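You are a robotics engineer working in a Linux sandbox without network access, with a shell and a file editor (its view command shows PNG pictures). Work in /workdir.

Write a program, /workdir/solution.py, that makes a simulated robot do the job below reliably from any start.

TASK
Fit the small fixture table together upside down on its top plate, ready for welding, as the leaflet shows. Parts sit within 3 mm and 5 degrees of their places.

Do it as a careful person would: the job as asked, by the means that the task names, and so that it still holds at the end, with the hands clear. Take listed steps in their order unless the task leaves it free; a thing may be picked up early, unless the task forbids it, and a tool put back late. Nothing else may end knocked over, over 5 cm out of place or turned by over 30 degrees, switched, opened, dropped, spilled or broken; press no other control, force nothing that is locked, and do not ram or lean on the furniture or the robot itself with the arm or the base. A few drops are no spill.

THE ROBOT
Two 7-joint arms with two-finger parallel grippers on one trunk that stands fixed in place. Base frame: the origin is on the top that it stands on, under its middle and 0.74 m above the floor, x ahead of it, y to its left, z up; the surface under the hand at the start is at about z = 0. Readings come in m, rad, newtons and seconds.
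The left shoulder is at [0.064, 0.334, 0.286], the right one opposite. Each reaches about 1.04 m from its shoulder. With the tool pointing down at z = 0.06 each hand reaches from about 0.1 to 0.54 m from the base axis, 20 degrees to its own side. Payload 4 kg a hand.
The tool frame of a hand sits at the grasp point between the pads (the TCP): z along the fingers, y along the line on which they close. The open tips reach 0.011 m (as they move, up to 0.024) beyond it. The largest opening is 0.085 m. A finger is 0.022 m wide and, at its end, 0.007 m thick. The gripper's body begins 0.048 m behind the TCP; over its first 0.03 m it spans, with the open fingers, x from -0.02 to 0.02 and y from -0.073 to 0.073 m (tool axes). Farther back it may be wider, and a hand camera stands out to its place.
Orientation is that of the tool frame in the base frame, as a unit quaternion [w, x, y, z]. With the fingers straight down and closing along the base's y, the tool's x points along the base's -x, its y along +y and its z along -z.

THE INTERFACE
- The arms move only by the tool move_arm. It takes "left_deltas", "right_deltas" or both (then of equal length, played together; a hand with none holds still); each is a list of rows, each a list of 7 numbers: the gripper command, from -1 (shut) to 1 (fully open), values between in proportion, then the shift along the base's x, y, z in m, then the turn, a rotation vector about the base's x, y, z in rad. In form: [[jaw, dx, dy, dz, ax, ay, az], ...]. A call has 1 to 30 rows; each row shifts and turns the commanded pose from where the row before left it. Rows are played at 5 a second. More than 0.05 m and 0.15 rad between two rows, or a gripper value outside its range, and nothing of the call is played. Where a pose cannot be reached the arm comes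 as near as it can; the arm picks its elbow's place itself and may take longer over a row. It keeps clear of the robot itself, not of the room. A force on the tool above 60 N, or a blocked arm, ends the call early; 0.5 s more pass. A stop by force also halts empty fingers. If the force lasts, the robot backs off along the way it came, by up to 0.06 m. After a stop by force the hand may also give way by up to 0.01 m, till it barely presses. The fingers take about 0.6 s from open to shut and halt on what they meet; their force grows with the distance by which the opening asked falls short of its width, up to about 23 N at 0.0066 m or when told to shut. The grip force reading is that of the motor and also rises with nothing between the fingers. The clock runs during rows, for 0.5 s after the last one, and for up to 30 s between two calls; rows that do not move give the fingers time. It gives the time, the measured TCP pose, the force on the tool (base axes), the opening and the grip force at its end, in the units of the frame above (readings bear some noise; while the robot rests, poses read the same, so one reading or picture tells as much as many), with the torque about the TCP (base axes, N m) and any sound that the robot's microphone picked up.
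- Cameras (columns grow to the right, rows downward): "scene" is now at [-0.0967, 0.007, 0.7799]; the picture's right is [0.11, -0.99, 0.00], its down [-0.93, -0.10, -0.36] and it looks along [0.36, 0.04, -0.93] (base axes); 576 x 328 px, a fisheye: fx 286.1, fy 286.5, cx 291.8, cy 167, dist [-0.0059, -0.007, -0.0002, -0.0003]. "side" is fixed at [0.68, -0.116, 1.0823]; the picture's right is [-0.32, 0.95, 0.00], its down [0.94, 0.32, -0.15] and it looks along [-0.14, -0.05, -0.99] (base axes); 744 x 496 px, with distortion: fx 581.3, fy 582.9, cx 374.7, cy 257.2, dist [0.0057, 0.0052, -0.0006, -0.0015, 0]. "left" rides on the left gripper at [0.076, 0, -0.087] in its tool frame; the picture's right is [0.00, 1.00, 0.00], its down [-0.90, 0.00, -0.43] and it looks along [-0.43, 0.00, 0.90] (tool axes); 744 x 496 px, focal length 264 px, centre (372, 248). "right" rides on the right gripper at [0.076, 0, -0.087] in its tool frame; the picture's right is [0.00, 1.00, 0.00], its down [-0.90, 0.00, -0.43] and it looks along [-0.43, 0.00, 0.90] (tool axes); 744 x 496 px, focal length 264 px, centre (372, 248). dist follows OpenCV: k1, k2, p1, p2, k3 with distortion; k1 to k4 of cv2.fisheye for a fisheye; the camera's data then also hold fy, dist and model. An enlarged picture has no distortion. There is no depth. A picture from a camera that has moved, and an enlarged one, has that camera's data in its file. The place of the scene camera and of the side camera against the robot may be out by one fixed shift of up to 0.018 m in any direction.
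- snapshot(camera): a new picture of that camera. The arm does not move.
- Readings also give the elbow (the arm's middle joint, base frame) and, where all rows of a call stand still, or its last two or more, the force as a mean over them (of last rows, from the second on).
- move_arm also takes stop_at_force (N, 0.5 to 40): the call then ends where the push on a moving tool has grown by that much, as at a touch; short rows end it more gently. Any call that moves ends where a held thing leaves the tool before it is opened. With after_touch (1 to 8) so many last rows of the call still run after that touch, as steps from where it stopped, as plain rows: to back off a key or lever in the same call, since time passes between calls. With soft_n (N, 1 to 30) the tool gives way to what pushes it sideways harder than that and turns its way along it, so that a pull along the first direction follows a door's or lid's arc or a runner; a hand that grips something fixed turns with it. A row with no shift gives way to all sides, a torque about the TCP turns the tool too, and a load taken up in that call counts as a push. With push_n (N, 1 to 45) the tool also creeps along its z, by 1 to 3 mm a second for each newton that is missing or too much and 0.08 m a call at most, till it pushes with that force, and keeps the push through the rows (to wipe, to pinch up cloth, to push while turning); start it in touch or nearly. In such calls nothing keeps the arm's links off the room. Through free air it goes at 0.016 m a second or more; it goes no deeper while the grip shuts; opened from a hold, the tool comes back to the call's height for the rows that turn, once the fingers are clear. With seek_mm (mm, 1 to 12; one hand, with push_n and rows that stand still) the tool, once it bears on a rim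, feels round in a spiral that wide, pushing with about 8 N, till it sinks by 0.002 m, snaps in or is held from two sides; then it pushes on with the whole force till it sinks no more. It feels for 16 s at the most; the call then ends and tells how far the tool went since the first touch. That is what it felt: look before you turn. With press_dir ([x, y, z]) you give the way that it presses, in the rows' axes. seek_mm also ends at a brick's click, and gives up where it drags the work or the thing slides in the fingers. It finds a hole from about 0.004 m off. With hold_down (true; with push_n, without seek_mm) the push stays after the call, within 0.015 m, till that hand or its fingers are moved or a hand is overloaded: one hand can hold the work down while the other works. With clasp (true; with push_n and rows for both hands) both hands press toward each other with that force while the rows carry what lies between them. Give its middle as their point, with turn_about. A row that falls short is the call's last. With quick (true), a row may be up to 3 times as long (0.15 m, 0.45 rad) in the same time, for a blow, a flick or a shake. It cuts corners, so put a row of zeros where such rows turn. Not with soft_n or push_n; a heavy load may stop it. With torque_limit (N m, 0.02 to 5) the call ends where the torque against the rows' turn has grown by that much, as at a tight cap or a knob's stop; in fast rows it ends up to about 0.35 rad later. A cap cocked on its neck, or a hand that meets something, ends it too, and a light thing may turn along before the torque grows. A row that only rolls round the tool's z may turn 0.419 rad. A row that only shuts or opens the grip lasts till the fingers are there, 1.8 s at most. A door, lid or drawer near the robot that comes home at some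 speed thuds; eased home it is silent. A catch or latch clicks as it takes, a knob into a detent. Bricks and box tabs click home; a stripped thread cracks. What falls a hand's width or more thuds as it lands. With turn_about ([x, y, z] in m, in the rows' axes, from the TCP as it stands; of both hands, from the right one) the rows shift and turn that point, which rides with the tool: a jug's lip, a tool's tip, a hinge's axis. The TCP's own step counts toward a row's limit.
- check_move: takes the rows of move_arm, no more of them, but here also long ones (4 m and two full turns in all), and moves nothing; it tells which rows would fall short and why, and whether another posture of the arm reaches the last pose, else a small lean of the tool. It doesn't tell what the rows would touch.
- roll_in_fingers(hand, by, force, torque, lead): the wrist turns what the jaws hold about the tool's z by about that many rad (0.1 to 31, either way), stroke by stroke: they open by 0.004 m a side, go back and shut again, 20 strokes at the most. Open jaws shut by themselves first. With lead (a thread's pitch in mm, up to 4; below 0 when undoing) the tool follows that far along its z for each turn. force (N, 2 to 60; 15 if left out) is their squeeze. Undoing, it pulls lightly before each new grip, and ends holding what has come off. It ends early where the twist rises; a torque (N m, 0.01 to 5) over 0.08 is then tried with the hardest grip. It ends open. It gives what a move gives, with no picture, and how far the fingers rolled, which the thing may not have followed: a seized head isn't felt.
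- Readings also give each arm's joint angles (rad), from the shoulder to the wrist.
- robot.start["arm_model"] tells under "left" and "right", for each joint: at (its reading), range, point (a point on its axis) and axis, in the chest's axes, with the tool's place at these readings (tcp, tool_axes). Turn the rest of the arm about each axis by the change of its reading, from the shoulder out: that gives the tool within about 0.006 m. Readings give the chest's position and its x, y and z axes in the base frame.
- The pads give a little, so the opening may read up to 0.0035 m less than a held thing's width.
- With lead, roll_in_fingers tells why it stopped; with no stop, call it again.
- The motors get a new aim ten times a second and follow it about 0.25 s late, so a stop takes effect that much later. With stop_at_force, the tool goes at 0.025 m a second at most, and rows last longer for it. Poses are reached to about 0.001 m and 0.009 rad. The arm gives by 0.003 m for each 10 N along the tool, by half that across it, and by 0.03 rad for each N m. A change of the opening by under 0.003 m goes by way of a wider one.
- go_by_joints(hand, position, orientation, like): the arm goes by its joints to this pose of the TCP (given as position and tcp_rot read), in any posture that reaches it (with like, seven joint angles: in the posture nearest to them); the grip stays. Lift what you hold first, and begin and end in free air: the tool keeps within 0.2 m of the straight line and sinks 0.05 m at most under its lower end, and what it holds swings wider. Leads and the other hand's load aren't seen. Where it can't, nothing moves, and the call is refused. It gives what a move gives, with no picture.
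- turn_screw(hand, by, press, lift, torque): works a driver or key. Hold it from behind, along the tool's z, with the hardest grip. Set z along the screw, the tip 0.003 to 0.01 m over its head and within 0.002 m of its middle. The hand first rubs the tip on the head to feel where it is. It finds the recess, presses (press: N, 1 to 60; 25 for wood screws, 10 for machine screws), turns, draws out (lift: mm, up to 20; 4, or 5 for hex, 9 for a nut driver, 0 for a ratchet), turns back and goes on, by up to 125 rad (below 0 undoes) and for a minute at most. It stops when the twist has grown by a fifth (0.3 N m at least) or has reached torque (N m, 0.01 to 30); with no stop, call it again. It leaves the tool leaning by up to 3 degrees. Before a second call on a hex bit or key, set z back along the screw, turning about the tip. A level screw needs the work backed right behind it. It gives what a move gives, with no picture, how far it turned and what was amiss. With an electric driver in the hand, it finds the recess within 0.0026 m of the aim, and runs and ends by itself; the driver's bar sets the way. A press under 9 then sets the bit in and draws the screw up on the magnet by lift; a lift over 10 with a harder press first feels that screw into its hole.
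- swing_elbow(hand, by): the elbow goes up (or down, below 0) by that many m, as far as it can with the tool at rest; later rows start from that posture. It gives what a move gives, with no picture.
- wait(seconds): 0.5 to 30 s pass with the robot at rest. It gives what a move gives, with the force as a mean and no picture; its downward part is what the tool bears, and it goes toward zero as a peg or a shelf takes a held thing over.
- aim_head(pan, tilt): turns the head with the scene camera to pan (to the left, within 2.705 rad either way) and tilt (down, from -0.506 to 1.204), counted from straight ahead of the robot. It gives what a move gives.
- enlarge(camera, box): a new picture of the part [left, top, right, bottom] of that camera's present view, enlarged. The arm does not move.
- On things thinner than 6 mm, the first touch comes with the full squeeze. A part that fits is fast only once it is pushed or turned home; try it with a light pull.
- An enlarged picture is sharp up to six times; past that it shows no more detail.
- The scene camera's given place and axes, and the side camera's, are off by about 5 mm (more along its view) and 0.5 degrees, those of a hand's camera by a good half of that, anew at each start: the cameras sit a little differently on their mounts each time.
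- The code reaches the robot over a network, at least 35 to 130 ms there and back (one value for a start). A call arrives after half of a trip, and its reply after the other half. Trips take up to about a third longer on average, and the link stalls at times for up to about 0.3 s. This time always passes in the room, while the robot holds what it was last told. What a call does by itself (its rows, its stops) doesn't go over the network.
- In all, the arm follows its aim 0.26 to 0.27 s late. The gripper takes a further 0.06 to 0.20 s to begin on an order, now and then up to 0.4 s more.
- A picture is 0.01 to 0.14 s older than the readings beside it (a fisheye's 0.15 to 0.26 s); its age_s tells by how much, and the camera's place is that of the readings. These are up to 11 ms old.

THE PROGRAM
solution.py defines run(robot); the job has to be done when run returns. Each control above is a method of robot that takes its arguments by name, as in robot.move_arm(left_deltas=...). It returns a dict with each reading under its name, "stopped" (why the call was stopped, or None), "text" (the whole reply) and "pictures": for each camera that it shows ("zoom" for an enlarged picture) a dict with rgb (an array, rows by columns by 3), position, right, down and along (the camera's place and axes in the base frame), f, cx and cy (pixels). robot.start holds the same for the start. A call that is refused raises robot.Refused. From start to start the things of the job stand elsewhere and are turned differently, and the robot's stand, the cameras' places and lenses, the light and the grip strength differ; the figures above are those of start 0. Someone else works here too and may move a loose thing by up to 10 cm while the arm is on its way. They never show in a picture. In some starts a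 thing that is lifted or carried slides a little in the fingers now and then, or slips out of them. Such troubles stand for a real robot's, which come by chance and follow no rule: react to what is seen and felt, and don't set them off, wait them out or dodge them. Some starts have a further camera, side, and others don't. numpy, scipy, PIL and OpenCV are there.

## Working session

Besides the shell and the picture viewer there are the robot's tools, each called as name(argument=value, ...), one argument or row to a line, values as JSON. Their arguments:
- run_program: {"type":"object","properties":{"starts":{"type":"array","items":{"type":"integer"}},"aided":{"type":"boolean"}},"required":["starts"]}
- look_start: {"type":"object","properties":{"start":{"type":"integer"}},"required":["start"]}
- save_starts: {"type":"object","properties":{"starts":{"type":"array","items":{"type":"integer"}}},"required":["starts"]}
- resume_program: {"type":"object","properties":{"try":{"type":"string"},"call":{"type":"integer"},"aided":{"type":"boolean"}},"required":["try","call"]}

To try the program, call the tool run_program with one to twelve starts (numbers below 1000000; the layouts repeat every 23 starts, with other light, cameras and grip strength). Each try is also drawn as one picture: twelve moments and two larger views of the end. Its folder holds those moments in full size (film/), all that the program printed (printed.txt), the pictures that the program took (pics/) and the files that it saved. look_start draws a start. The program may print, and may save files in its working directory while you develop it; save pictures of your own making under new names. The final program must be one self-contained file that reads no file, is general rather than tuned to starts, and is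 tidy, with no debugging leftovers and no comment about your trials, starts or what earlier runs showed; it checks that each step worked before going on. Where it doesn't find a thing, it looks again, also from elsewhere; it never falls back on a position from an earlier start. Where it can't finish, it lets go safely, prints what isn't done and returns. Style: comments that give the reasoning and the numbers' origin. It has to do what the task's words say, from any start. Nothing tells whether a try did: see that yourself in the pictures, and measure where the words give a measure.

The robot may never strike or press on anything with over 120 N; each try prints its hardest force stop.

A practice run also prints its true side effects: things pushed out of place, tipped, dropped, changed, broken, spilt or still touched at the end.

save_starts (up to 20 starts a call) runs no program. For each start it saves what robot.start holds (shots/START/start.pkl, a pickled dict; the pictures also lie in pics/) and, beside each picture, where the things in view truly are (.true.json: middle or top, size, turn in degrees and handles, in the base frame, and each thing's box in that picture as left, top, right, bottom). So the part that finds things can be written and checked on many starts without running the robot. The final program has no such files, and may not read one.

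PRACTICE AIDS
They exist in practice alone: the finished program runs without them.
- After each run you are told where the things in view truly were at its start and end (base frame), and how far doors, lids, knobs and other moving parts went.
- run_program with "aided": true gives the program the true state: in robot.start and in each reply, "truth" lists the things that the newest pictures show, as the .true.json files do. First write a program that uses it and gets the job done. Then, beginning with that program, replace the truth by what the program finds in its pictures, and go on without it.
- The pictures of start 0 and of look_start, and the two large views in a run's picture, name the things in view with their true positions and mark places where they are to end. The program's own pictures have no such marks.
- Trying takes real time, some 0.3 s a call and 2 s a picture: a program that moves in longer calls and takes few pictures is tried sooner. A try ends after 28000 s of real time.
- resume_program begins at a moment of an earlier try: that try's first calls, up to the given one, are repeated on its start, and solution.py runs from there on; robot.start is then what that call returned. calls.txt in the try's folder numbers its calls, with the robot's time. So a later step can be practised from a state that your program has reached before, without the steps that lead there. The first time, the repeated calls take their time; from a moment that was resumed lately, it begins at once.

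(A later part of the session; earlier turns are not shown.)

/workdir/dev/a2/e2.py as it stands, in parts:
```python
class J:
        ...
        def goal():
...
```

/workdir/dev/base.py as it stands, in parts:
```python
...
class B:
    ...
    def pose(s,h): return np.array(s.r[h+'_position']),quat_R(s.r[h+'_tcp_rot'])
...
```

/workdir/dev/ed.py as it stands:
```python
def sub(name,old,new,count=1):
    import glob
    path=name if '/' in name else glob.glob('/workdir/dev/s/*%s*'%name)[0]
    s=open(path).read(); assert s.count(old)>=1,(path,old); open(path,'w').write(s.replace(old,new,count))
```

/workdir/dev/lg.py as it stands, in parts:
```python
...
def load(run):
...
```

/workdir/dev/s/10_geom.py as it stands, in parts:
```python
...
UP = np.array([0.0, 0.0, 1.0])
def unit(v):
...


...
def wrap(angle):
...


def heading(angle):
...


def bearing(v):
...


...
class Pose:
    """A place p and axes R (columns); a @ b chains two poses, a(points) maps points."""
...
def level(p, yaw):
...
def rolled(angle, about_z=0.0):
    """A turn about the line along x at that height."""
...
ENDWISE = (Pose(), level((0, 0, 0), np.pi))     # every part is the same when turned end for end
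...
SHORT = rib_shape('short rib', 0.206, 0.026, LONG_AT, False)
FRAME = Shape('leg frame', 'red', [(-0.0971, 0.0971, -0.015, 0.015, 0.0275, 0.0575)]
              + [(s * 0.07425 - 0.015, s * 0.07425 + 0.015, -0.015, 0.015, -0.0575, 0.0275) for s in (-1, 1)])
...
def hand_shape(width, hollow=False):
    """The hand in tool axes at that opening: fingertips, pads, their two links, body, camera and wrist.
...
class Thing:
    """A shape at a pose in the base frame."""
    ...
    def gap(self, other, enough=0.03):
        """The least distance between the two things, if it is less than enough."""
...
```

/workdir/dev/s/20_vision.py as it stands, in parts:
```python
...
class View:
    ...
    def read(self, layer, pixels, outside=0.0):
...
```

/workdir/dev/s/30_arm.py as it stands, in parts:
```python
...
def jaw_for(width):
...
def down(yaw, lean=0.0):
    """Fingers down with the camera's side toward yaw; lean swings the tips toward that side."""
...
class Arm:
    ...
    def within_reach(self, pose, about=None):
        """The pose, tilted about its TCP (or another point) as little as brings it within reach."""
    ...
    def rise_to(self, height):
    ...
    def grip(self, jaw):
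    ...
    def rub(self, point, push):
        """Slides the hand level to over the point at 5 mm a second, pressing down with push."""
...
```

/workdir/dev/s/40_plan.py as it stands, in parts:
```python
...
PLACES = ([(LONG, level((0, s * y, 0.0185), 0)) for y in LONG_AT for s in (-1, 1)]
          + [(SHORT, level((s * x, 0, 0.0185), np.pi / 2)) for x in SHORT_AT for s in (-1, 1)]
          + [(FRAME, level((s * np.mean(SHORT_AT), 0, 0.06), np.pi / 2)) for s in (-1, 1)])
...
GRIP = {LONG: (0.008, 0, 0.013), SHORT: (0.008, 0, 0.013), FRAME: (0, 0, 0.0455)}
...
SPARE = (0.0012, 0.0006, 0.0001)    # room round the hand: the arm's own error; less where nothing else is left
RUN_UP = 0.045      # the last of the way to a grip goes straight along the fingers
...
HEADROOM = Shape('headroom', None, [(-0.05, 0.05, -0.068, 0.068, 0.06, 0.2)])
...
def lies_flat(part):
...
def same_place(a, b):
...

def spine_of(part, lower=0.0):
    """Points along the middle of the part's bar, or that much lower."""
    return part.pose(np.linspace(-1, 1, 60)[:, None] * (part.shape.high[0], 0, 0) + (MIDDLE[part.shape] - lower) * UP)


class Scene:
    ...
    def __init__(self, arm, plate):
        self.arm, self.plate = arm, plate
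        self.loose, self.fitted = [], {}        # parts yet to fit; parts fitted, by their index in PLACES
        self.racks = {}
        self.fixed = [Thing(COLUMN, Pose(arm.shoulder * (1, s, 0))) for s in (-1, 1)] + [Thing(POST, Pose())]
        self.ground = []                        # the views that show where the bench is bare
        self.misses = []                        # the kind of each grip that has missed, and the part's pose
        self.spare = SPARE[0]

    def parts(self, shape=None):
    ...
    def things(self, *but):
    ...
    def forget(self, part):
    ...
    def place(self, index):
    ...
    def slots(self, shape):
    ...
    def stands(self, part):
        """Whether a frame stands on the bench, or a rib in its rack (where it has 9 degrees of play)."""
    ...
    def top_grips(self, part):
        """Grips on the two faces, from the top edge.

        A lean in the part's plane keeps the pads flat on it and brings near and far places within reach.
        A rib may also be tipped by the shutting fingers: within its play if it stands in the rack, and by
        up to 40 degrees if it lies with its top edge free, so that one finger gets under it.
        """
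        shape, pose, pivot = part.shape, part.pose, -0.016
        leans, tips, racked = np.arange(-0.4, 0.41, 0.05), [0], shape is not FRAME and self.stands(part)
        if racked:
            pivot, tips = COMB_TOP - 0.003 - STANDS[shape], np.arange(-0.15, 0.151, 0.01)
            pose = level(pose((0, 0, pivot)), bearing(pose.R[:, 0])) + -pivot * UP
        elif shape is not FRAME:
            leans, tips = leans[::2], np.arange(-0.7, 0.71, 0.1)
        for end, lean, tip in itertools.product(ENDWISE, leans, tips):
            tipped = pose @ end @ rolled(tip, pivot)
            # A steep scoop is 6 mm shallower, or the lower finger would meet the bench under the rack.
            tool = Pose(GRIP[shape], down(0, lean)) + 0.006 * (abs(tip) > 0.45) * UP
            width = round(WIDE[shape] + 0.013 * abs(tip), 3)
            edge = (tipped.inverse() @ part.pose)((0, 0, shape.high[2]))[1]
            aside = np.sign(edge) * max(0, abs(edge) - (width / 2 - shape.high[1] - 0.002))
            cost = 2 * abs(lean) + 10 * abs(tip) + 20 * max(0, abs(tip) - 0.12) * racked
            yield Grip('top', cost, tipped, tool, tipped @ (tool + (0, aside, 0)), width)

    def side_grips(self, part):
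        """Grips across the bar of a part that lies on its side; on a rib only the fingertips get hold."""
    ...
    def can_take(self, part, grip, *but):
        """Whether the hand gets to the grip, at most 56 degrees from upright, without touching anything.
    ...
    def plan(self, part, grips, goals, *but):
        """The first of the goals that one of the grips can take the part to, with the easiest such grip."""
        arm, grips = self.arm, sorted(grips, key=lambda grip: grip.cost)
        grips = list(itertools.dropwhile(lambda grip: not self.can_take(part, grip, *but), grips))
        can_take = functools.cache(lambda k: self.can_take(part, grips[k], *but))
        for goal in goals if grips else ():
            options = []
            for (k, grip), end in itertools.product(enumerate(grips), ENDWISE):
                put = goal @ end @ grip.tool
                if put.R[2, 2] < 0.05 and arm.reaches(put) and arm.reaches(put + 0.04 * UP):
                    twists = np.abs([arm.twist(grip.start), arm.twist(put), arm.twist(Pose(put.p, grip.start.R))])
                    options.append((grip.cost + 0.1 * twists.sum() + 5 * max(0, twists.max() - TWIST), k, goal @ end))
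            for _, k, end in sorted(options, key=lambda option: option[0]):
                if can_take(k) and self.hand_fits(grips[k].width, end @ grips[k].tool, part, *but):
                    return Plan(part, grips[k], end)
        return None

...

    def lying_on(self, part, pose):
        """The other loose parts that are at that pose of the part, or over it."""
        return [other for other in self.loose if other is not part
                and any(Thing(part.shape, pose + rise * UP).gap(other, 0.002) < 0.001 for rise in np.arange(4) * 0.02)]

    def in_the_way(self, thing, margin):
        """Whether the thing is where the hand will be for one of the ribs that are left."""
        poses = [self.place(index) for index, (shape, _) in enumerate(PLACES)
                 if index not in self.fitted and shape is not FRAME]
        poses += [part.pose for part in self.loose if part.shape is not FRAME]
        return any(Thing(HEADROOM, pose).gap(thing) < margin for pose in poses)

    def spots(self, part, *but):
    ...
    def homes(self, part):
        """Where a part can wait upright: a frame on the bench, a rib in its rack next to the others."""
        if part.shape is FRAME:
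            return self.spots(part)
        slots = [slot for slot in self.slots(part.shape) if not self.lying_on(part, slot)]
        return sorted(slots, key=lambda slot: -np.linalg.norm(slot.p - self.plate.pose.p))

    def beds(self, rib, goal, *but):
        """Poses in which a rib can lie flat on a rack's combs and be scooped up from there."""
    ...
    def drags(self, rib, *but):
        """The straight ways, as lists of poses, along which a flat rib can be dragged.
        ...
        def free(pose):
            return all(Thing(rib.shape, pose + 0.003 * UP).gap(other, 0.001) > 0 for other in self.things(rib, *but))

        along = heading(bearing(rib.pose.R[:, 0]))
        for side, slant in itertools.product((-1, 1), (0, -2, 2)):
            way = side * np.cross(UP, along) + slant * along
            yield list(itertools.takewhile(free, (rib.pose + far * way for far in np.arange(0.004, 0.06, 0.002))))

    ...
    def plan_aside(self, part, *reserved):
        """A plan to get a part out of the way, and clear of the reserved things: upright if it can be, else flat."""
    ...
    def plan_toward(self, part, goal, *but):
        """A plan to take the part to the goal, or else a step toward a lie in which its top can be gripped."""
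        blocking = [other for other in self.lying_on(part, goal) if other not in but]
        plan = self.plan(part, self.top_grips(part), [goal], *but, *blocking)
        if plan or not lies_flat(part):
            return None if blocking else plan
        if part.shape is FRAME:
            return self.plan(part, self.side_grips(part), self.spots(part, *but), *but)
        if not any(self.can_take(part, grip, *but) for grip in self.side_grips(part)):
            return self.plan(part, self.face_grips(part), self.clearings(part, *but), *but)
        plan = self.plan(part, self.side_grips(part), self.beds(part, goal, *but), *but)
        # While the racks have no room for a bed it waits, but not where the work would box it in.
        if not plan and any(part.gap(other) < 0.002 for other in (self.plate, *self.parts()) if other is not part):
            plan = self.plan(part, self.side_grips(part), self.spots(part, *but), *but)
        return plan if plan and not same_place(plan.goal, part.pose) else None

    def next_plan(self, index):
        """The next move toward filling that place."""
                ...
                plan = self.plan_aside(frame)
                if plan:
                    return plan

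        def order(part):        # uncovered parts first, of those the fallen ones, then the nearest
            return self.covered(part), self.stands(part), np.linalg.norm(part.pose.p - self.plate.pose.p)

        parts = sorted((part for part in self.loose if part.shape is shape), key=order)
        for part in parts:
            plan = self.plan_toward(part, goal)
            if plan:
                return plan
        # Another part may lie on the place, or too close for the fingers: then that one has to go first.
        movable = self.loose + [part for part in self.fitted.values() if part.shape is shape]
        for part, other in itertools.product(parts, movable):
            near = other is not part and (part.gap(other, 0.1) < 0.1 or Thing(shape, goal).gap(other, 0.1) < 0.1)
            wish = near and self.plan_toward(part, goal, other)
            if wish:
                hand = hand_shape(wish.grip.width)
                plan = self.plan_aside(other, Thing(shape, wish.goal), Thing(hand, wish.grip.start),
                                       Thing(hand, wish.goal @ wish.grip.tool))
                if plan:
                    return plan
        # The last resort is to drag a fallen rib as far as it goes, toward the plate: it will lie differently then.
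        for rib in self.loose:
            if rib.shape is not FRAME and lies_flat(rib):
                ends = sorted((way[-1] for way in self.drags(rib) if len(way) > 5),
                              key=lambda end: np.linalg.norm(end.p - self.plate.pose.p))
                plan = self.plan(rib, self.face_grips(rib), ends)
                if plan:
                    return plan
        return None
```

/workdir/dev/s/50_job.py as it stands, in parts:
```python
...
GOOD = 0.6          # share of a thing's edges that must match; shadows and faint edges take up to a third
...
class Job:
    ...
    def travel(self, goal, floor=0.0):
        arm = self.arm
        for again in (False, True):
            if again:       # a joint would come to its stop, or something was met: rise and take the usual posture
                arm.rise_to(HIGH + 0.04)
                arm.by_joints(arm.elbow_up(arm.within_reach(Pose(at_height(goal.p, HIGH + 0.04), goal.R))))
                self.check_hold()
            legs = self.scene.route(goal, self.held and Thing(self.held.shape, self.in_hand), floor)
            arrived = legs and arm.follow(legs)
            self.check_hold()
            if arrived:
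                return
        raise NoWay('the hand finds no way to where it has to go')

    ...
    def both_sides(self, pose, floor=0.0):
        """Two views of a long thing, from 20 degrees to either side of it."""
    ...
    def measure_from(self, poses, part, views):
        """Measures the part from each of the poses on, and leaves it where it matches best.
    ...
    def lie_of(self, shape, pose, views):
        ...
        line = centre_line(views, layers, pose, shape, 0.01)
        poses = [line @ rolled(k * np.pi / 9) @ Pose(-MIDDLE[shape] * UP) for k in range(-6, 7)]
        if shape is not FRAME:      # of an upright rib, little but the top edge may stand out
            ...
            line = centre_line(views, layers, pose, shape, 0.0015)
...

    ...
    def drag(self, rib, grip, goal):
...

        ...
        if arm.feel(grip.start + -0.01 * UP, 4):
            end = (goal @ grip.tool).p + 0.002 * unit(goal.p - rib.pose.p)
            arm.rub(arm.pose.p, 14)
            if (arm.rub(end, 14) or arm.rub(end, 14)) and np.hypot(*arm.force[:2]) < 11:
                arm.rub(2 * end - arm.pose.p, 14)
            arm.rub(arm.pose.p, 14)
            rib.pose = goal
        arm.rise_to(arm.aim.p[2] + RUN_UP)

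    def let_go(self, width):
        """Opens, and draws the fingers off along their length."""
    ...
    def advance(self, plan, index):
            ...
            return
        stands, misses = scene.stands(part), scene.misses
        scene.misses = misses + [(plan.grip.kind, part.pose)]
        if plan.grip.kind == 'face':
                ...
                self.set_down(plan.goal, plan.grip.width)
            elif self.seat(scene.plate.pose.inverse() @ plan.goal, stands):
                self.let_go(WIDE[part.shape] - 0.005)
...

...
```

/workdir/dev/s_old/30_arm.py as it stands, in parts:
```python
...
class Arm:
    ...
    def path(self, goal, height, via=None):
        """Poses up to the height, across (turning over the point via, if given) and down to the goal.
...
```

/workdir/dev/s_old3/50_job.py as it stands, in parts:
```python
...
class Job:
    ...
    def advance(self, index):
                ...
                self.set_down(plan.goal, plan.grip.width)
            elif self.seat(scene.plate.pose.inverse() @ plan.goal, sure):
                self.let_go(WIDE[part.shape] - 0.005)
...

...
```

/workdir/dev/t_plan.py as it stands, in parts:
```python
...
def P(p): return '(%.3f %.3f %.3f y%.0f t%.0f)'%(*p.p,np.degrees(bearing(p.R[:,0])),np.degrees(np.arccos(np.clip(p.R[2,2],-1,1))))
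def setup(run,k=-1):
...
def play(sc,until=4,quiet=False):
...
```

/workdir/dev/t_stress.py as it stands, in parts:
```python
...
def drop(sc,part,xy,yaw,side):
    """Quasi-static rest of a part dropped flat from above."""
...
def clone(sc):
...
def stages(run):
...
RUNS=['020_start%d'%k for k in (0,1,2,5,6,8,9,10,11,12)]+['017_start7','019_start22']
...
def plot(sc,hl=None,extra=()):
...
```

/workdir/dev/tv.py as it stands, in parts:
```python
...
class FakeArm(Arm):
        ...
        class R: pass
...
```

```bash
cd /workdir && cat > dev/t_drag.py <<'E'
import pickle,glob,sys,numpy as np,re,os
np.set_printoptions(precision=0,suppress=True,linewidth=200)
for d in sorted(glob.glob('/workdir/runs/'+sys.argv[1])):
    if not os.path.exists(d+'/hist.pkl'): continue
    H=pickle.load(open(d+'/hist.pkl','rb')); L=open(d+'/trace.txt').read().split('\n'); k=0
    for i,l in enumerate(L):
        if '> drag' in l:
            k+=1
            if k>int(sys.argv[2]): break
            n=int(l.split()[2][1:]); P=[np.array(m.split(),float)*1e3 for m in re.findall(r'\(([-\d. ]+) y',l)]; out=[]
            e=n
            while e<len(H) and 'drag' in H[e][1]: e+=1
            def near(j,p):
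                while j<len(H) and not H[j][2].get('truth'): j+=1
                if j>=len(H): return None
                return min((np.array(t['centre'])*1e3 for t in H[j][2]['truth'] if 'rib' in t['name'] and t['tilt']>45),key=lambda c:np.linalg.norm(c-p),default=None)
            a,b=near(n-1,P[0]),near(e-1,P[0])
            for m in L[i+1:i+12]:
                if 'push_n' in m:
                    q,F=[np.array(x.split(),float) for x in re.findall(r'\[([-\d. ]+)\]',m)[:2]]; out.append('%.0f/%.0fN%s'%(np.hypot(*q[:2]),np.hypot(*F[:2]),'S' if 'stopped' in m else ''))
            if a is not None and b is not None: print(d[-11:],n,l.split()[5],P[0],'want',(P[1]-P[0])[:2],'got',(b-a)[:2],*out)
E
python dev/t_drag.py '02[2-7]*' 3 2>&1 | cut -c1-200 | head -70
```

```text
022_start19 189 long [750. 178.  20.] want [-14.  -0.] got [-10.  -2.] 0/3N 7/8N 1/8N
022_start19 223 long [740. 176.  20.] want [-10.   0.] got [0. 0.] 1/1N 8/7N 0/9N
022_start29 327 short [282. 134.   4.] want [-14.   0.] got [-18.   0.] 0/2N 5/6N 1/5N
026_start16 260 long [603. 216.  34.] want [-85. -24.] got [-25. -12.] 0/1N 57/1N 34/6N 6/8N 6/8N 1/4N
026_start16 375 long [697. 322.   2.] want [-67. -33.] got [-55. -29.] 0/1N 56/5N 23/1N 8/6N 9/6N 3/2N
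026_start16 402 long [642. 293.   2.] want [-115.   60.] got [-112.   65.] 1/4N 109/6N 78/6N 45/1N 14/2N 6/0N 11/6N 5/1N
026_start18 490 long [357. -16.   2.] want [ 0. 25.] got [ 4. 25.] 1/2N 5/6N 4/6N 2/3N
026_start18 507 long [361.   9.   2.] want [ -4. -22.] got [ -1. -25.] 0/2N 4/6N 5/6N 3/2N
026_start18 524 long [360. -17.   2.] want [-3. 26.] got [-3. 25.] 0/2N 5/5N 5/6N 7/8N 2/1N
026_start26 231 long [451. 135.   7.] want [-1. 34.] got [ 1. 16.] 0/4N 16/9N 8/8N 9/8N 3/3N
026_start26 317 long [451. 135.   7.] want [-1. 34.] got [ 1. 17.] 0/2N 13/8N 6/7N 7/6N 3/1N
026_start26 386 long [449. 136.   7.] want [  0. -34.] got [  2. -10.] 0/2N 11/7N 4/1NS 6/9N 2/4N
026_start27 215 long [723. 109.  20.] want [-58.   4.] got [-51.   1.] 1/2N 36/3N 9/6N 7/7N 8/5N 3/6N
026_start27 255 long [450. 134.   7.] want [  0. -32.] got [ 0. -1.] 1/3N 10/8N 2/1NS 3/5N 1/2N
026_start27 293 long [672. 110.  18.] want [ 56. -16.] got [ 29. -15.] 1/3N 33/8N 9/1NS 1/8N 8/8N
026_start29 268 long [450. 136.   7.] want [ 0. 32.] got [0. 4.] 0/2N 11/8N 7/8N 3/5N 3/5N
026_start29 286 long [450. 176.   7.] want [ -0. -30.] got [  0. -27.] 0/3N 16/19N 11/19N 12/21N 2/5N
026_start29 324 long [450. 113.   7.] want [  0. -32.] got [0. 0.] 0/2N 9/7N 3/6N 4/7N 2/5N
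026_start31 186 long [714. 174.  20.] want [-58.  -1.] got [-14.  -2.] 0/4N 39/6N 8/5N 8/7N 9/8N 2/6N
026_start31 224 long [700. 173.  20.] want [-58.  -0.] got [0. 0.] 0/1N 40/8N 7/4N 7/7N 10/9N 2/1N
026_start31 266 long [700. 172.  20.] want [-58.  -0.] got [0. 0.] 0/3N 40/8N 7/5N 7/6N 10/8N 3/3N
026_start34 91 long [695. 175.  20.] want [-14.   0.] got [-8. -1.] 0/3N 9/8N 10/8N 1/5N
026_start34 244 long [687. 174.  20.] want [-57.   6.] got [-17.   0.] 0/4N 40/6N 11/7N 8/8N 9/8N 0/6N
026_start34 302 long [225. -16.   2.] want [47. 24.] got [46. 23.] 0/3N 25/2N 2/7N 3/7N 1/7N
026_start35 291 long [450. 133.   7.] want [  0. -32.] got [  1. -10.] 0/0N 11/8N 4/8N 4/8N 0/1N
026_start35 349 long [448. 135.   7.] want [ 2. 34.] got [1. 3.] 0/2N 13/8N 6/9N 5/7N 1/2N
026_start35 367 long [450. 174.   7.] want [ -1. -27.] got [  0. -18.] 0/2N 12/18N 12/22N 18/1NS 5/9N
/026_start9 186 long [451. 134.   7.] want [ -1. -33.] got [ 2. -9.] 1/3N 31/0NS 36/7N 26/1NS 6/6N
/026_start9 250 long [452. 135.   7.] want [-2. 34.] got [ 1. 17.] 0/3N 13/8N 5/8N 6/7N 2/0N
/026_start9 443 long [450. 135.   7.] want [ 0. 32.] got [0. 1.] 1/2N 12/8N 8/0NS 5/6N 3/6N
027_start18 560 short [259. 137.   2.] want [10. 20.] got [12. 18.] 0/2N 1/1N 1/1N 0/1N
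027_start18 585 short [271. 154.   2.] want [-4.  0.] got [-7.  0.] 1/4N 5/5N 4/4N 1/4N
027_start18 609 short [264. 155.   2.] want [4. 0.] got [7. 1.] 0/3N 1/5N 1/5N 0/4N
027_start27 154 long [749. 171.  20.] want [-22.   0.] got [-17.   1.] 0/3N 6/3N 8/8N 1/7N
027_start29 634 short [275. 136.   2.] want [ -7. -16.] got [ -6. -18.] 0/1N 1/2N 2/3N 0/2N
027_start31 225 long [444. 214.   7.] want [ 0. 20.] got [ 2. 17.] 0/2N 4/5N 6/8N 1/2N
027_start31 285 long [446. 231.   7.] want [ 0. 10.] got [ 1. 10.] 1/4N 5/6N 7/6N 2/2N
027_start34 91 long [700. 174.  20.] want [-18.  -0.] got [-5. -1.] 0/3N 8/8N 9/7N 1/5N
027_start34 226 long [695. 173.  20.] want [-14.  -0.] got [0. 0.] 0/4N 9/8N 9/6N 1/5N
027_start34 291 long [696. 173.  20.] want [-14.   0.] got [0. 0.] 0/3N 8/8N 8/7N 1/6N
/027_start9 435 long [450. 134.   7.] want [ 0. 35.] got [0. 0.] 1/3N 12/5N 10/1NS 1/4N 2/6N 0/4N
/027_start9 474 long [450. 134.   7.] want [ 0. 34.] got [0. 0.] 0/3N 12/8N 0/2N 1/3N 0/1N
/027_start9 525 long [450. 134.   7.] want [ 0. 34.] got [0. 0.] 1/1N 12/7N 1/3N 2/4N 0/2N
```

```bash
cd /workdir && cat dev/t_plan.py dev/t_stress.py
```

```text
exec(open('/workdir/dev/tv.py').read())
def P(p): return '(%.3f %.3f %.3f y%.0f t%.0f)'%(*p.p,np.degrees(bearing(p.R[:,0])),np.degrees(np.arccos(np.clip(p.R[2,2],-1,1))))
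def setup(run,k=-1):
    L=load(run); e=L[k]; job=job_of(run,e); sc=job.scene
    sc.ground=[v for v in (view(x,e['corr']) for x in L if 'calibrate' in x['tag']) if v.camera.p[2]>0.3]
    leaf=[t for t in sc.fixed if t.shape is LEAFLET]
    if leaf: job.arm.fence=leaf[0].pose@Pose((0,LEAFLET.high[1],0))
    return job,L
def play(sc,until=4,quiet=False):
    out=[]
    for n in range(30):
        idx=min(set(range(11))-set(sc.fitted))
        if idx>=until: return True,out
        c0=time.process_time(); pl=sc.next_plan(idx)
        if not pl: out.append('NO PLAN %d'%idx); quiet or print('  NO PLAN',idx,'cpu %.1f'%(time.process_time()-c0)); return False,out
        part=pl.part; fit_=np.linalg.norm(pl.goal.p-sc.place(idx).p)<0.001
        out.append(pl.grip.kind+('!' if fit_ else ''))
        quiet or print('  ',idx,part.shape.name,P(part.pose),pl.grip.kind,'cost %.1f'%pl.grip.cost,'->','PLACE' if fit_ else P(pl.goal),'cpu %.1f'%(time.process_time()-c0),flush=True)
        sc.forget(part); part.pose=pl.goal
        if fit_: sc.fitted[idx]=part
        else: sc.loose.append(part)
    return False,out
if __name__=='__main__':
  for run in sys.argv[1:]:
    job,L=setup(run); sc=job.scene; print(run,[P(p.pose) for p in sc.parts(LONG)],sc.missing(LONG))
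    if sc.missing(LONG):
        v=[view(x) for x in L[-3:]]; pose=job.rough_poses(LONG,v[0],sc.plate.pose.p)[0]; job.note(job.lie_of(LONG,pose,v)[1])
    play(sc)
exec(open('/workdir/dev/t_plan.py').read().split("if __name__")[0])
import copy
def drop(sc,part,xy,yaw,side):
    """Quasi-static rest of a part dropped flat from above."""
    part.pose=level((*xy,0.2),yaw)@rolled(side*np.pi/2)
    for it in range(4):
        shape,pose=part.shape,part.pose; side=np.sign(pose.R[2,1])
        face=np.array([(x,-side*shape.high[1],z) for (x0,x1),_,(z0,z1) in shape.boxes for x in np.arange(x0+0.0002,x1,0.002) for z in np.linspace(z0+0.0002,z1-0.0002,8)])
        above=pose(face); h=above[:,2].copy(); above[:,2]=0.25
        free=np.min([o.meets(above,above*(1,1,0)) for o in sc.things(part) if o not in sc.fixed],axis=0)
        gaps=h-0.25*(1-free); terms=np.column_stack([np.ones(len(face)),face[:,0],face[:,2]])
        s=linprog([-1,0,-MIDDLE[shape]],A_ub=terms,b_ub=gaps,bounds=(None,None)).x
        if s is None or abs(s[2])>0.8 or abs(s[1])>0.5: return False
        part.pose=(pose+-s[0]*UP).nudged([0,0,0,side*s[2],0,-side*s[1]])
    return np.abs(s).max()<0.01 and abs(part.pose.R[2,1])>0.8 and all(part.gap(o)>0.003 for o in sc.fixed)
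def clone(sc):
    s=copy.copy(sc); s.loose=[Thing(p.shape,p.pose) for p in sc.loose]; s.fitted={k:Thing(p.shape,p.pose) for k,p in sc.fitted.items()}; return s
_B={}
def stages(run):
    if run in _B: return _B[run]
    job,L=setup(run); e=next(x for x in L if 'inspect' in x['tag']); j=job_of(run,e); sc=j.scene; sc.ground=job.scene.ground; j.arm.fence=job.arm.fence
    for r in sc.racks.values(): r.pose=level(at_height(r.pose.p,0),bearing(r.pose.R[:,0]))
    out={}
    while len(sc.fitted)<10:
        idx=len(sc.fitted); pl=sc.next_plan(idx); fit_=np.linalg.norm(pl.goal.p-sc.place(idx).p)<0.001
        sc.forget(pl.part)
        if fit_: out[idx]=(clone(sc),pl.part.pose,pl.goal); sc.fitted[idx]=pl.part
        else: sc.loose.append(pl.part)
        pl.part.pose=pl.goal
    _B[run]=out; return out
RUNS=['020_start%d'%k for k in (0,1,2,5,6,8,9,10,11,12)]+['017_start7','019_start22']
def case(seed,idxs=range(8)):
    rng=np.random.default_rng(seed); run=RUNS[seed%len(RUNS)]; idx=int(rng.choice(list(idxs))); base,a,b=stages(run)[idx]
    for _ in range(50):
        sc=clone(base); t=rng.uniform(0,1); part=Thing(PLACES[idx][0],a)
        ya,yb=bearing(a.R[:,0]),bearing(b.R[:,0]); dy=wrap(2*(yb-ya))/2*rng.choice([1,-1] if abs(abs(wrap(2*(yb-ya))/2)-np.pi/2)<0.1 else [1])
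        xy=(a.p+t*(b.p-a.p))[:2]+rng.normal(0,0.02,2); yaw=ya+np.clip(2*t-1,0,1)*dy+rng.normal(0,0.17)
        if drop(sc,part,xy,yaw,rng.choice([-1,1])): sc.loose.append(part); return run,idx,sc,part
    return None
def plot(sc,hl=None,extra=()):
    im=np.full((700,700,3),255,'u1'); c=sc.plate.pose.p
    def px(p): return np.int32(np.column_stack([350-(p[:,1]-c[1])*800,350-(p[:,0]-c[0])*800]))
    for t in sorted(sc.things()+list(extra),key=lambda t:t.pose.p[2]):
        col=(0,200,0) if t is hl else {'steel':(150,150,150),'red':(0,0,200),'brown':(30,80,130)}.get(t.shape.colour,(0,0,0))
        for box in t.pose(t.shape.corners).reshape(-1,8,3): cv2.polylines(im,[cv2.convexHull(px(box))],True,col,1)
    return im
if __name__=='__main__':
    lo,hi=int(sys.argv[1]),int(sys.argv[2]); bad=[]; n=0; idxs=range(8,10) if 'frames' in sys.argv else range(8)
    for seed in range(lo,hi):
        c=case(seed,idxs)
        if not c: continue
        run,idx,sc,part=c; p0=P(part.pose); n+=1; c0=time.process_time(); ok,out=play(sc,4 if idx<4 else 8 if idx<8 else 10,True)
        if not ok: bad.append(seed)
        if not ok or 'v' in sys.argv or len(out)>9: print(seed,run,idx,p0,ok,' '.join(out),'cpu %.0f'%(time.process_time()-c0),flush=True)
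    print('bad',len(bad),'of',n,bad)
```

```bash
cd /workdir && cp -r dev/s dev/s_old6 && cat > /tmp/e.py <<'E'
exec(open('/workdir/dev/ed.py').read())
sub('plan','''        up to 40 degrees if it lies with its top edge free, so that one finger gets under it.
        """''','''        up to 40 degrees if it lies with its top edge free, so that one finger gets under it. Where
        something lies close beside an upright rib, the fingers may stay higher.
        """''')
sub('plan','''        for end, lean, tip in itertools.product(ENDWISE, leans, tips):
            tipped = pose @ end @ rolled(tip, pivot)
            # A steep scoop is 6 mm shallower, or the lower finger would meet the bench under the rack.
            tool = Pose(GRIP[shape], down(0, lean)) + 0.006 * (abs(tip) > 0.45) * UP
''','''        rises = (0,) if shape is FRAME or lies_flat(part) else (0, 0.011, 0.019)
        for end, lean, tip, rise in itertools.product(ENDWISE, leans, tips, rises):
            tipped = pose @ end @ rolled(tip, pivot)
            # A steep scoop is 6 mm shallower, or the lower finger would meet the bench under the rack.
            tool = Pose(GRIP[shape], down(0, lean)) + max(rise, 0.006 * (abs(tip) > 0.45)) * UP
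''')
sub('plan','''20 * max(0, abs(tip) - 0.12) * racked
''','''20 * max(0, abs(tip) - 0.12) * racked + 400 * rise
''')
sub('plan','''        self.spare = SPARE[0]
''','''        self.snags = []                         # poses into which a dragged rib would not go
        self.spare = SPARE[0]
''')
sub('plan','''        arm, grips = self.arm, sorted(grips, key=lambda grip: grip.cost)
        grips = list(''','''        arm, grips = self.arm, sorted(grips, key=lambda grip: grip.cost)
        if part.shape is not FRAME and any(other.shape is FRAME for other in self.over(part, part.pose + 0.02 * UP, *but)):
            return None         # in rising, the rib would overturn the frame
        grips = list(''')
sub('plan','''            options = []
            for (k, grip), end in''','''            if self.over(part, goal, *but):
                continue
            options = []
            for (k, grip), end in''')
sub('plan','''    def lying_on(self, part, pose):
        """The other loose parts that are at that pose of the part, or over it."""
        return [other for other in self.loose if other is not part
                and any(Thing(part.shape, pose + rise * UP).gap(other, 0.002) < 0.001 for rise in np.arange(4) * 0.02)]

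    def in_the_way(self, thing, margin):
        """Whether the thing is where the hand will be for one of the ribs that are left."""
        poses = [self.place(index) for index, (shape, _) in enumerate(PLACES)
                 if index not in self.fitted and shape is not FRAME]
        poses += [part.pose for part in self.loose if part.shape is not FRAME]
        return any(Thing(HEADROOM, pose).gap(thing) < margin for pose in poses)
''','''    def over(self, part, pose, *but):
        """The other loose parts that are at that pose of the part or over it; frames also if they are close by."""
        return [other for other in self.loose if other not in (part, *but)
                and min(thing.gap(other, 0.005) for thing in rising(part.shape, pose)) < 0.001 + 0.003 * (other.shape is FRAME)]

    def in_the_way(self, thing, margin):
        """Whether the thing is where the hand will be for one of the ribs that are left, or over one of them."""
        ribs = [part for part in self.loose if part.shape is not FRAME]
        poses = [self.place(index) for index, (shape, _) in enumerate(PLACES)
                 if index not in self.fitted and shape is not FRAME] + [rib.pose for rib in ribs]
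        needed = [Thing(HEADROOM, pose) for pose in poses]
        if thing.shape is FRAME:
            needed += [other for rib in ribs for other in rising(rib.shape, rib.pose + 0.02 * UP)]
        return any(other.gap(thing) < margin for other in needed)
''')
sub('plan','''def spine_of(part''','''def rising(shape, pose):
    """A part on its way straight up from the pose, as far as a frame's bar."""
    return [Thing(shape, pose + rise * UP) for rise in np.arange(6) * 0.02]


def spine_of(part''')
sub('plan','''        slots = [slot for slot in self.slots(part.shape) if not self.lying_on(part, slot)]
        return sorted(slots, key=''','''        return sorted(self.slots(part.shape), key=''')
sub('plan','''            return all(Thing(rib.shape, pose + 0.003 * UP).gap(other, 0.001) > 0 for other in self.things(rib, *but))

        along = heading(bearing(rib.pose.R[:, 0]))
        for side, slant in itertools.product((-1, 1), (0, -2, 2)):
            way = side * np.cross(UP, along) + slant * along
            yield list(''','''            return (all(Thing(rib.shape, pose + 0.003 * UP).gap(other, 0.001) > 0 for other in self.things(rib, *but))
                    and not any(same_place(pose, snag) for snag in self.snags))

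        along = heading(bearing(rib.pose.R[:, 0]))
        for side, slant in filter(any, itertools.product((-1, 1, 0), (0, -2, 2))):
            way = side * np.cross(UP, along) + slant * along
            yield list(''')
sub('plan','''        blocking = [other for other in self.lying_on(part, goal) if other not in but]
''','''        blocking = self.over(part, goal, *but)
''')
sub('plan','''        for part in parts:
            plan = self.plan_toward(part, goal)
            if plan:
                return plan
        # Another part may lie on the place, or too close for the fingers: then that one has to go first.
        movable = self.loose + [part for part in self.fitted.values() if part.shape is shape]
        for part, other in itertools.product(parts, movable):
            near = other is not part and (part.gap(other, 0.1) < 0.1 or Thing(shape, goal).gap(other, 0.1) < 0.1)
            wish = near and self.plan_toward(part, goal, other)
            if wish:
                hand = hand_shape(wish.grip.width)
                plan = self.plan_aside(other, Thing(shape, wish.goal), Thing(hand, wish.grip.start),
                                       Thing(hand, wish.goal @ wish.grip.tool))
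                if plan:
                    return plan
''','''        drags = []              # a dragged rib may catch on a hole or a tooth, so these come second
        for plan in filter(None, (self.plan_toward(part, goal) for part in parts)):
            if plan.grip.kind != 'face':
                return plan
            drags.append(plan)
        if drags:
            return drags[0]
        # Another part may lie on the place, or too close for the fingers: then that one has to go first.
        movable = self.loose + [part for part in self.fitted.values() if part.shape is shape]
        for part, other in sorted(itertools.product(parts, movable), key=lambda pair: pair[0].gap(pair[1], 0.1)):
            wish = other is not part and self.plan_toward(part, goal, other)
            if wish:
                hand = hand_shape(wish.grip.width)
                plan = self.plan_aside(other, Thing(shape, wish.goal), Thing(hand, wish.grip.start),
                                       Thing(hand, wish.goal @ wish.grip.tool))
                if plan:
                    return plan
''')
sub('job','for k in range(-6, 7)]','for k in range(-8, 10)]')
sub('job','''            arm.rub(arm.pose.p, 14)
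            rib.pose = goal
        arm.rise_to(arm.aim.p[2] + RUN_UP)
''','''            arm.rub(arm.pose.p, 14)
        arm.rise_to(arm.aim.p[2] + RUN_UP)
        shares = np.linspace(0, 1, 2 + int(np.linalg.norm(way) / 0.01))
        if self.measure_from([rib.pose + share * way for share in shares], rib, self.both_sides(rib.pose + way / 2)) < GOOD:
            self.scene.forget(rib)
        elif (goal.p - rib.pose.p) @ unit(way) > 0.004:
            self.scene.snags.append(rib.pose + 0.006 * unit(way))
''')
sub('job','''        arm = self.arm
        arm.jaw = jaw_for(grip.width)
        self.travel(arm.within_reach(grip.start + RUN_UP * UP))''','''        arm, way = self.arm, goal.p - rib.pose.p
        arm.jaw = jaw_for(grip.width)
        self.travel(arm.within_reach(grip.start + RUN_UP * UP))''')
sub('job','0.002 * unit(goal.p - rib.pose.p)','0.002 * unit(way)')
sub('job','''        stands, misses = scene.stands(part), scene.misses
''','''        sure, misses = scene.stands(part) and plan.grip.tool.p[2] <= GRIP[part.shape][2], scene.misses
''')
sub('job','@ plan.goal, stands):','@ plan.goal, sure):')
E
python /tmp/e.py && grep -n "lying_on" dev/s/*.py; cat > /tmp/a.py <<'E'
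exec(open('/workdir/dev/t_plan.py').read().split("if __name__")[0])
for run,n in (('027_start9',435),('027_start34',91),('027_start34',226),('027_start18',560),('027_start27',410),('027_start31',363)):
    L=load(run); k=max(i for i,e in enumerate(L) if e['n']<=n); job,L=setup(run,k); sc=job.scene; print(run,n); play(sc,8 if '18' in run else 4)
E
timeout 560 python /tmp/a.py
```

```text
027_start9 435
   3 leg frame (0.664 0.340 0.057 y-0 t0) top cost 0.0 -> (0.619 0.355 0.057 y0 t0) cpu 2.9
   3 long rib (0.450 0.135 0.007 y0 t90) side cost 0.0 -> (0.750 0.175 0.020 y90 t90) cpu 0.2
   3 long rib (0.750 0.175 0.020 y90 t90) top cost 7.0 -> PLACE cpu 0.0
027_start34 91
   0 long rib (0.727 0.175 0.023 y90 t0) top cost 4.4 -> PLACE cpu 7.6
   1 long rib (0.700 0.174 0.020 y91 t90) side cost 0.0 -> (0.728 0.175 0.020 y90 t90) cpu 0.1
   1 long rib (0.728 0.175 0.020 y90 t90) top cost 7.0 -> PLACE cpu 0.0
   2 long rib (0.772 0.175 0.023 y90 t0) top cost 0.5 -> PLACE cpu 0.7
   3 long rib (0.817 0.175 0.023 y90 t0) top cost 2.2 -> PLACE cpu 0.5
027_start34 226
   0 long rib (0.727 0.175 0.023 y90 t0) top cost 4.4 -> PLACE cpu 7.5
   1 long rib (0.696 0.173 0.020 y90 t90) side cost 0.0 -> (0.750 0.175 0.020 y90 t90) cpu 0.4
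   1 long rib (0.750 0.175 0.020 y90 t90) top cost 7.0 -> PLACE cpu 0.3
   2 long rib (0.450 0.135 0.007 y-180 t90) side cost 0.0 -> (0.750 0.175 0.020 y-90 t90) cpu 0.2
   2 long rib (0.750 0.175 0.020 y-90 t90) top cost 7.0 -> PLACE cpu 0.0
   3 long rib (0.817 0.175 0.023 y90 t0) top cost 2.2 -> PLACE cpu 0.6
027_start18 560
   7 short rib (0.259 0.137 0.002 y91 t90) face cost 0.0 -> (0.261 0.029 0.002 y-89 t90) cpu 5.9
   7 short rib (0.261 0.029 0.002 y-89 t90) side cost 1.2 -> (0.750 0.175 0.020 y90 t90) cpu 0.2
   7 short rib (0.750 0.175 0.020 y90 t90) top cost 7.0 -> PLACE cpu 0.0
027_start27 410
   3 leg frame (0.755 0.318 0.057 y-0 t0) top cost 0.0 -> (0.620 0.318 0.058 y0 t0) cpu 0.1
   3 long rib (0.762 0.166 0.020 y91 t90) top cost 7.0 -> PLACE cpu 0.0
027_start31 363
   1 leg frame (0.470 0.356 0.057 y178 t0) top cost 0.0 -> (0.650 0.356 0.058 y0 t0) cpu 0.1
   1 long rib (0.450 0.199 0.020 y0 t23) top cost 3.6 -> (0.773 0.175 0.024 y90 t0) cpu 0.4
   1 long rib (0.497 0.203 0.042 y92 t90) top cost 7.6 -> PLACE cpu 0.0
   3 long rib (0.773 0.175 0.024 y90 t0) top cost 0.4 -> PLACE cpu 0.7
```

```bash
cd /workdir && cat > dev/t_stress2.py <<'E'
exec(open('/workdir/dev/t_stress.py').read().split("if __name__=='__main__':\n    lo")[0])
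def fall(sc,part,a,b,rng):
    for _ in range(30):
        t=rng.uniform(0,1) if rng.random()<0.7 else 0; ya,yb=bearing(a.R[:,0]),bearing(b.R[:,0]); dy=wrap(2*(yb-ya))/2
        xy=(a.p+t*(b.p-a.p))[:2]+rng.normal(0,0.02,2); yaw=ya+np.clip(2*t-1,0,1)*dy+rng.normal(0,0.17 if t else 0.03)
        if drop(sc,part,xy,yaw,rng.choice([-1,1])): return True
    return False
def multi(seed,verbose=False):
    rng=np.random.default_rng(seed); run=RUNS[seed%len(RUNS)]; idx=int(rng.choice([0,0,1,2,4,4,5,6,8])); base,a,b=stages(run)[idx]
    sc=clone(base); sc.snags=[]; sc.misses=[]; sc.loose.append(Thing(PLACES[idx][0],a)); until=4 if idx<4 else 8 if idx<8 else 10; left=3; out=[]
    for n in range(40):
        i=min(set(range(11))-set(sc.fitted))
        if i>=until: return True,out,sc
        c0=time.process_time()
        for sc.spare in SPARE:
            pl=sc.next_plan(i)
            if pl: break
        if not pl: out.append('NO PLAN %d'%i); return False,out,sc
        part=pl.part; fit_=np.linalg.norm(pl.goal.p-sc.place(i).p)<0.001; p0=part.pose
        out.append(part.shape.name[:2]+':'+pl.grip.kind+('!' if fit_ else '')+('*' if sc.spare<SPARE[0] else ''))
        verbose and print('  ',i,part.shape.name,P(part.pose),pl.grip.kind,'cost %.1f'%pl.grip.cost,'->','PLACE' if fit_ else P(pl.goal),'cpu %.1f'%(time.process_time()-c0),flush=True)
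        sc.forget(part)
        if pl.grip.kind=='face':
            w=pl.goal.p-p0.p
            if p0.p[2]>0.005 and rng.random()<0.6:
                part.pose=p0+w*rng.choice([0,0.3]); sc.snags.append(part.pose+0.006*unit(w)); out[-1]+='(snag)'
            else: part.pose=pl.goal+rng.normal(0,0.0015,3)*(1,1,0)
            sc.loose.append(part); continue
        skims=part.shape is FRAME and not fit_ and sc.stands(part)
        if left and not skims and rng.random()<0.6 and fall(sc,part,p0,pl.goal,rng):
            left-=1; sc.loose.append(part); out[-1]+='(drop)'; verbose and print('     dropped',P(part.pose)); continue
        part.pose=pl.goal
        if fit_: sc.fitted[i]=part
        else: sc.loose.append(part)
    return False,out,sc
if __name__=='__main__':
    if sys.argv[1]=='case':
        ims=[]
        for s in sys.argv[2:]:
            print(s); ok,out,sc=multi(int(s),True); ims.append(plot(sc)); print(ok,[(p.shape.name[:2],P(p.pose)) for p in sc.loose if not sc.stands(p) or p.shape is FRAME]); pickle.dump([(p.shape.name,p.pose.p,p.pose.R) for p in sc.loose],open('/tmp/case%s.pkl'%s,'wb'))
        cv2.imwrite('/tmp/o.png',np.hstack(ims))
    else:
        bad=[]
        for seed in range(int(sys.argv[1]),int(sys.argv[2])):
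            c0=time.process_time(); ok,out,sc=multi(seed); print(seed,ok,' '.join(out),'cpu %.0f'%(time.process_time()-c0),flush=True)
E
export OMP_NUM_THREADS=1 OPENBLAS_NUM_THREADS=1; (timeout 570 python dev/t_stress2.py 0 60 > /tmp/s1.txt 2>&1 &) ; timeout 570 python dev/t_stress2.py 60 120 > /tmp/s2.txt 2>&1; sleep 2; cat /tmp/s1.txt /tmp/s2.txt | wc -l; cat /tmp/s1.txt /tmp/s2.txt | awk '$2!="True" || NF>19' | cut -c1-330
```

```text
98
26 False sh:top!(drop) sh:top!(drop) sh:top! sh:top!(drop) NO PLAN 7 cpu 15
92 True sh:top!(drop) sh:side(drop) le:top sh:top!(drop) sh:side sh:top! sh:top! sh:top! sh:face le:top sh:face sh:face sh:face sh:face sh:side sh:top! cpu 94
```

```bash
cd /workdir && timeout 500 python dev/t_stress2.py case 26 92 | cut -c1-250; sort -k1,1n /tmp/s1.txt /tmp/s2.txt | awk '{print NF-4}' | sort -n | uniq -c | tr '\n' ';'
```

```text
26
   6 short rib (0.127 0.134 0.023 y90 t0) top cost 0.4 -> PLACE cpu 0.6
     dropped (0.163 0.126 0.020 y74 t90)
   6 short rib (0.163 0.126 0.020 y74 t90) top cost 7.0 -> PLACE cpu 0.1
     dropped (0.142 0.134 0.020 y73 t90)
   6 short rib (0.142 0.134 0.020 y73 t90) top cost 7.0 -> PLACE cpu 0.0
   7 short rib (0.082 0.134 0.024 y90 t0) top cost 0.4 -> PLACE cpu 0.7
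     dropped (0.041 0.177 0.002 y90 t90)
False [('le', '(0.527 0.341 0.057 y163 t0)'), ('le', '(0.233 0.322 0.058 y161 t0)'), ('sh', '(0.041 0.177 0.002 y90 t90)')]
92
   4 short rib (0.217 0.135 0.024 y90 t0) top cost 0.1 -> PLACE cpu 0.7
     dropped (0.253 0.157 0.012 y83 t92)
   4 short rib (0.253 0.157 0.012 y83 t92) side cost 0.6 -> (0.750 0.175 0.020 y90 t90) cpu 0.1
     dropped (0.266 0.186 0.002 y89 t90)
   4 leg frame (0.238 0.303 0.057 y13 t0) top cost 0.4 -> (0.238 -0.012 0.058 y-0 t0) cpu 0.1
   4 short rib (0.172 0.135 0.024 y90 t0) top cost 1.0 -> PLACE cpu 3.9
     dropped (0.222 0.134 0.020 y94 t90)
   4 short rib (0.222 0.134 0.020 y94 t90) side cost 0.6 -> (0.750 0.175 0.020 y-90 t90) cpu 3.7
   4 short rib (0.750 0.175 0.020 y-90 t90) top cost 7.0 -> PLACE cpu 3.3
   5 short rib (0.127 0.135 0.024 y90 t0) top cost 0.9 -> PLACE cpu 4.4
   6 short rib (0.082 0.135 0.024 y90 t0) top cost 0.5 -> PLACE cpu 4.0
   7 short rib (0.266 0.186 0.002 y89 t90) face cost 1.2 -> (0.268 0.302 0.002 y-91 t90) cpu 22.6
   7 leg frame (0.551 0.325 0.058 y-0 t0) top cost 0.0 -> (0.581 0.325 0.058 y-0 t0) cpu 0.0
   7 short rib (0.267 0.304 0.002 y-91 t90) face cost 1.2 -> (0.265 0.188 0.002 y-91 t90) cpu 10.7
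   7 short rib (0.265 0.188 0.002 y-91 t90) face cost 1.2 -> (0.267 0.304 0.002 y-91 t90) cpu 24.2
   7 short rib (0.267 0.304 0.002 y-91 t90) face cost 1.2 -> (0.265 0.188 0.002 y-91 t90) cpu 11.0
   7 short rib (0.268 0.188 0.002 y-91 t90) face cost 0.6 -> (0.267 0.156 0.002 y-91 t90) cpu 2.5
   7 short rib (0.267 0.157 0.002 y-91 t90) side cost 1.2 -> (0.750 0.175 0.020 y90 t90) cpu 0.2
   7 short rib (0.750 0.175 0.020 y90 t90) top cost 7.0 -> PLACE cpu 0.0
True [('le', '(0.238 -0.012 0.058 y-0 t0)'), ('le', '(0.581 0.325 0.058 y-0 t0)')]
      4 2;      1 3;      4 4;      4 5;     20 6;     19 7;     14 8;     10 9;      8 10;      6 11;      4 12;      1 13;      2 14;      1 16;
```

View /tmp/o.png

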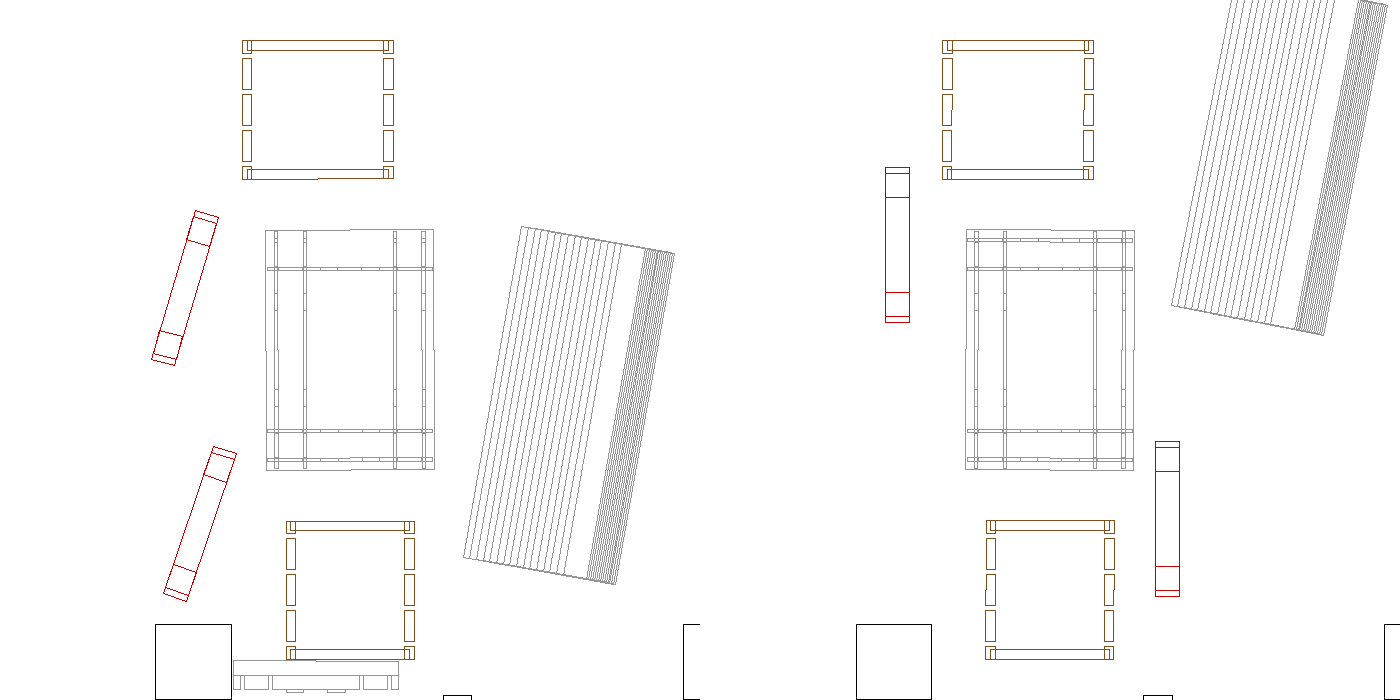

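```bash
cd /workdir && cat > /tmp/a.py <<'E'
exec(open('/workdir/dev/t_stress2.py').read().split("if __name__=='__main__':\n    if sys")[0])
run=RUNS[92%len(RUNS)]; base,a,b=stages(run)[7]
for y in (0.09,0.135,0.186,0.24,0.30):
  row=[]
  for x in np.arange(0.258,0.2801,0.002):
    sc=clone(base); sc.snags=[]; rib=Thing(SHORT,level((x,y,0.002),np.radians(89))@rolled(np.pi/2)); sc.loose.append(rib)
    g=[q for q in sc.side_grips(rib) if sc.can_take(rib,q)]
    pl=g and sc.plan(rib,g,sc.beds(rib,sc.place(7)))
    row.append('%d%s'%(len(g),'+' if pl else '-'))
  print(y,*row)
print([P(p.pose) for p in sc.loose])
E
timeout 560 python /tmp/a.py
```

```text
0.09 0- 0- 0- 0- 0- 0- 0- 0- 0- 0- 0- 0-
0.135 0- 0- 0- 0- 0- 2+ 0- 0- 0- 0- 0- 0-
0.186 0- 0- 0- 0- 0- 0- 0- 0- 0- 0- 0- 0-
0.24 0- 0- 0- 0- 0- 0- 0- 0- 0- 0- 0- 0-
0.3 0- 0- 0- 0- 0- 0- 0- 0- 0- 0- 0- 0-
['(0.238 0.303 0.057 y13 t0)', '(0.551 0.325 0.058 y-0 t0)', '(0.280 0.300 0.002 y89 t90)']
```

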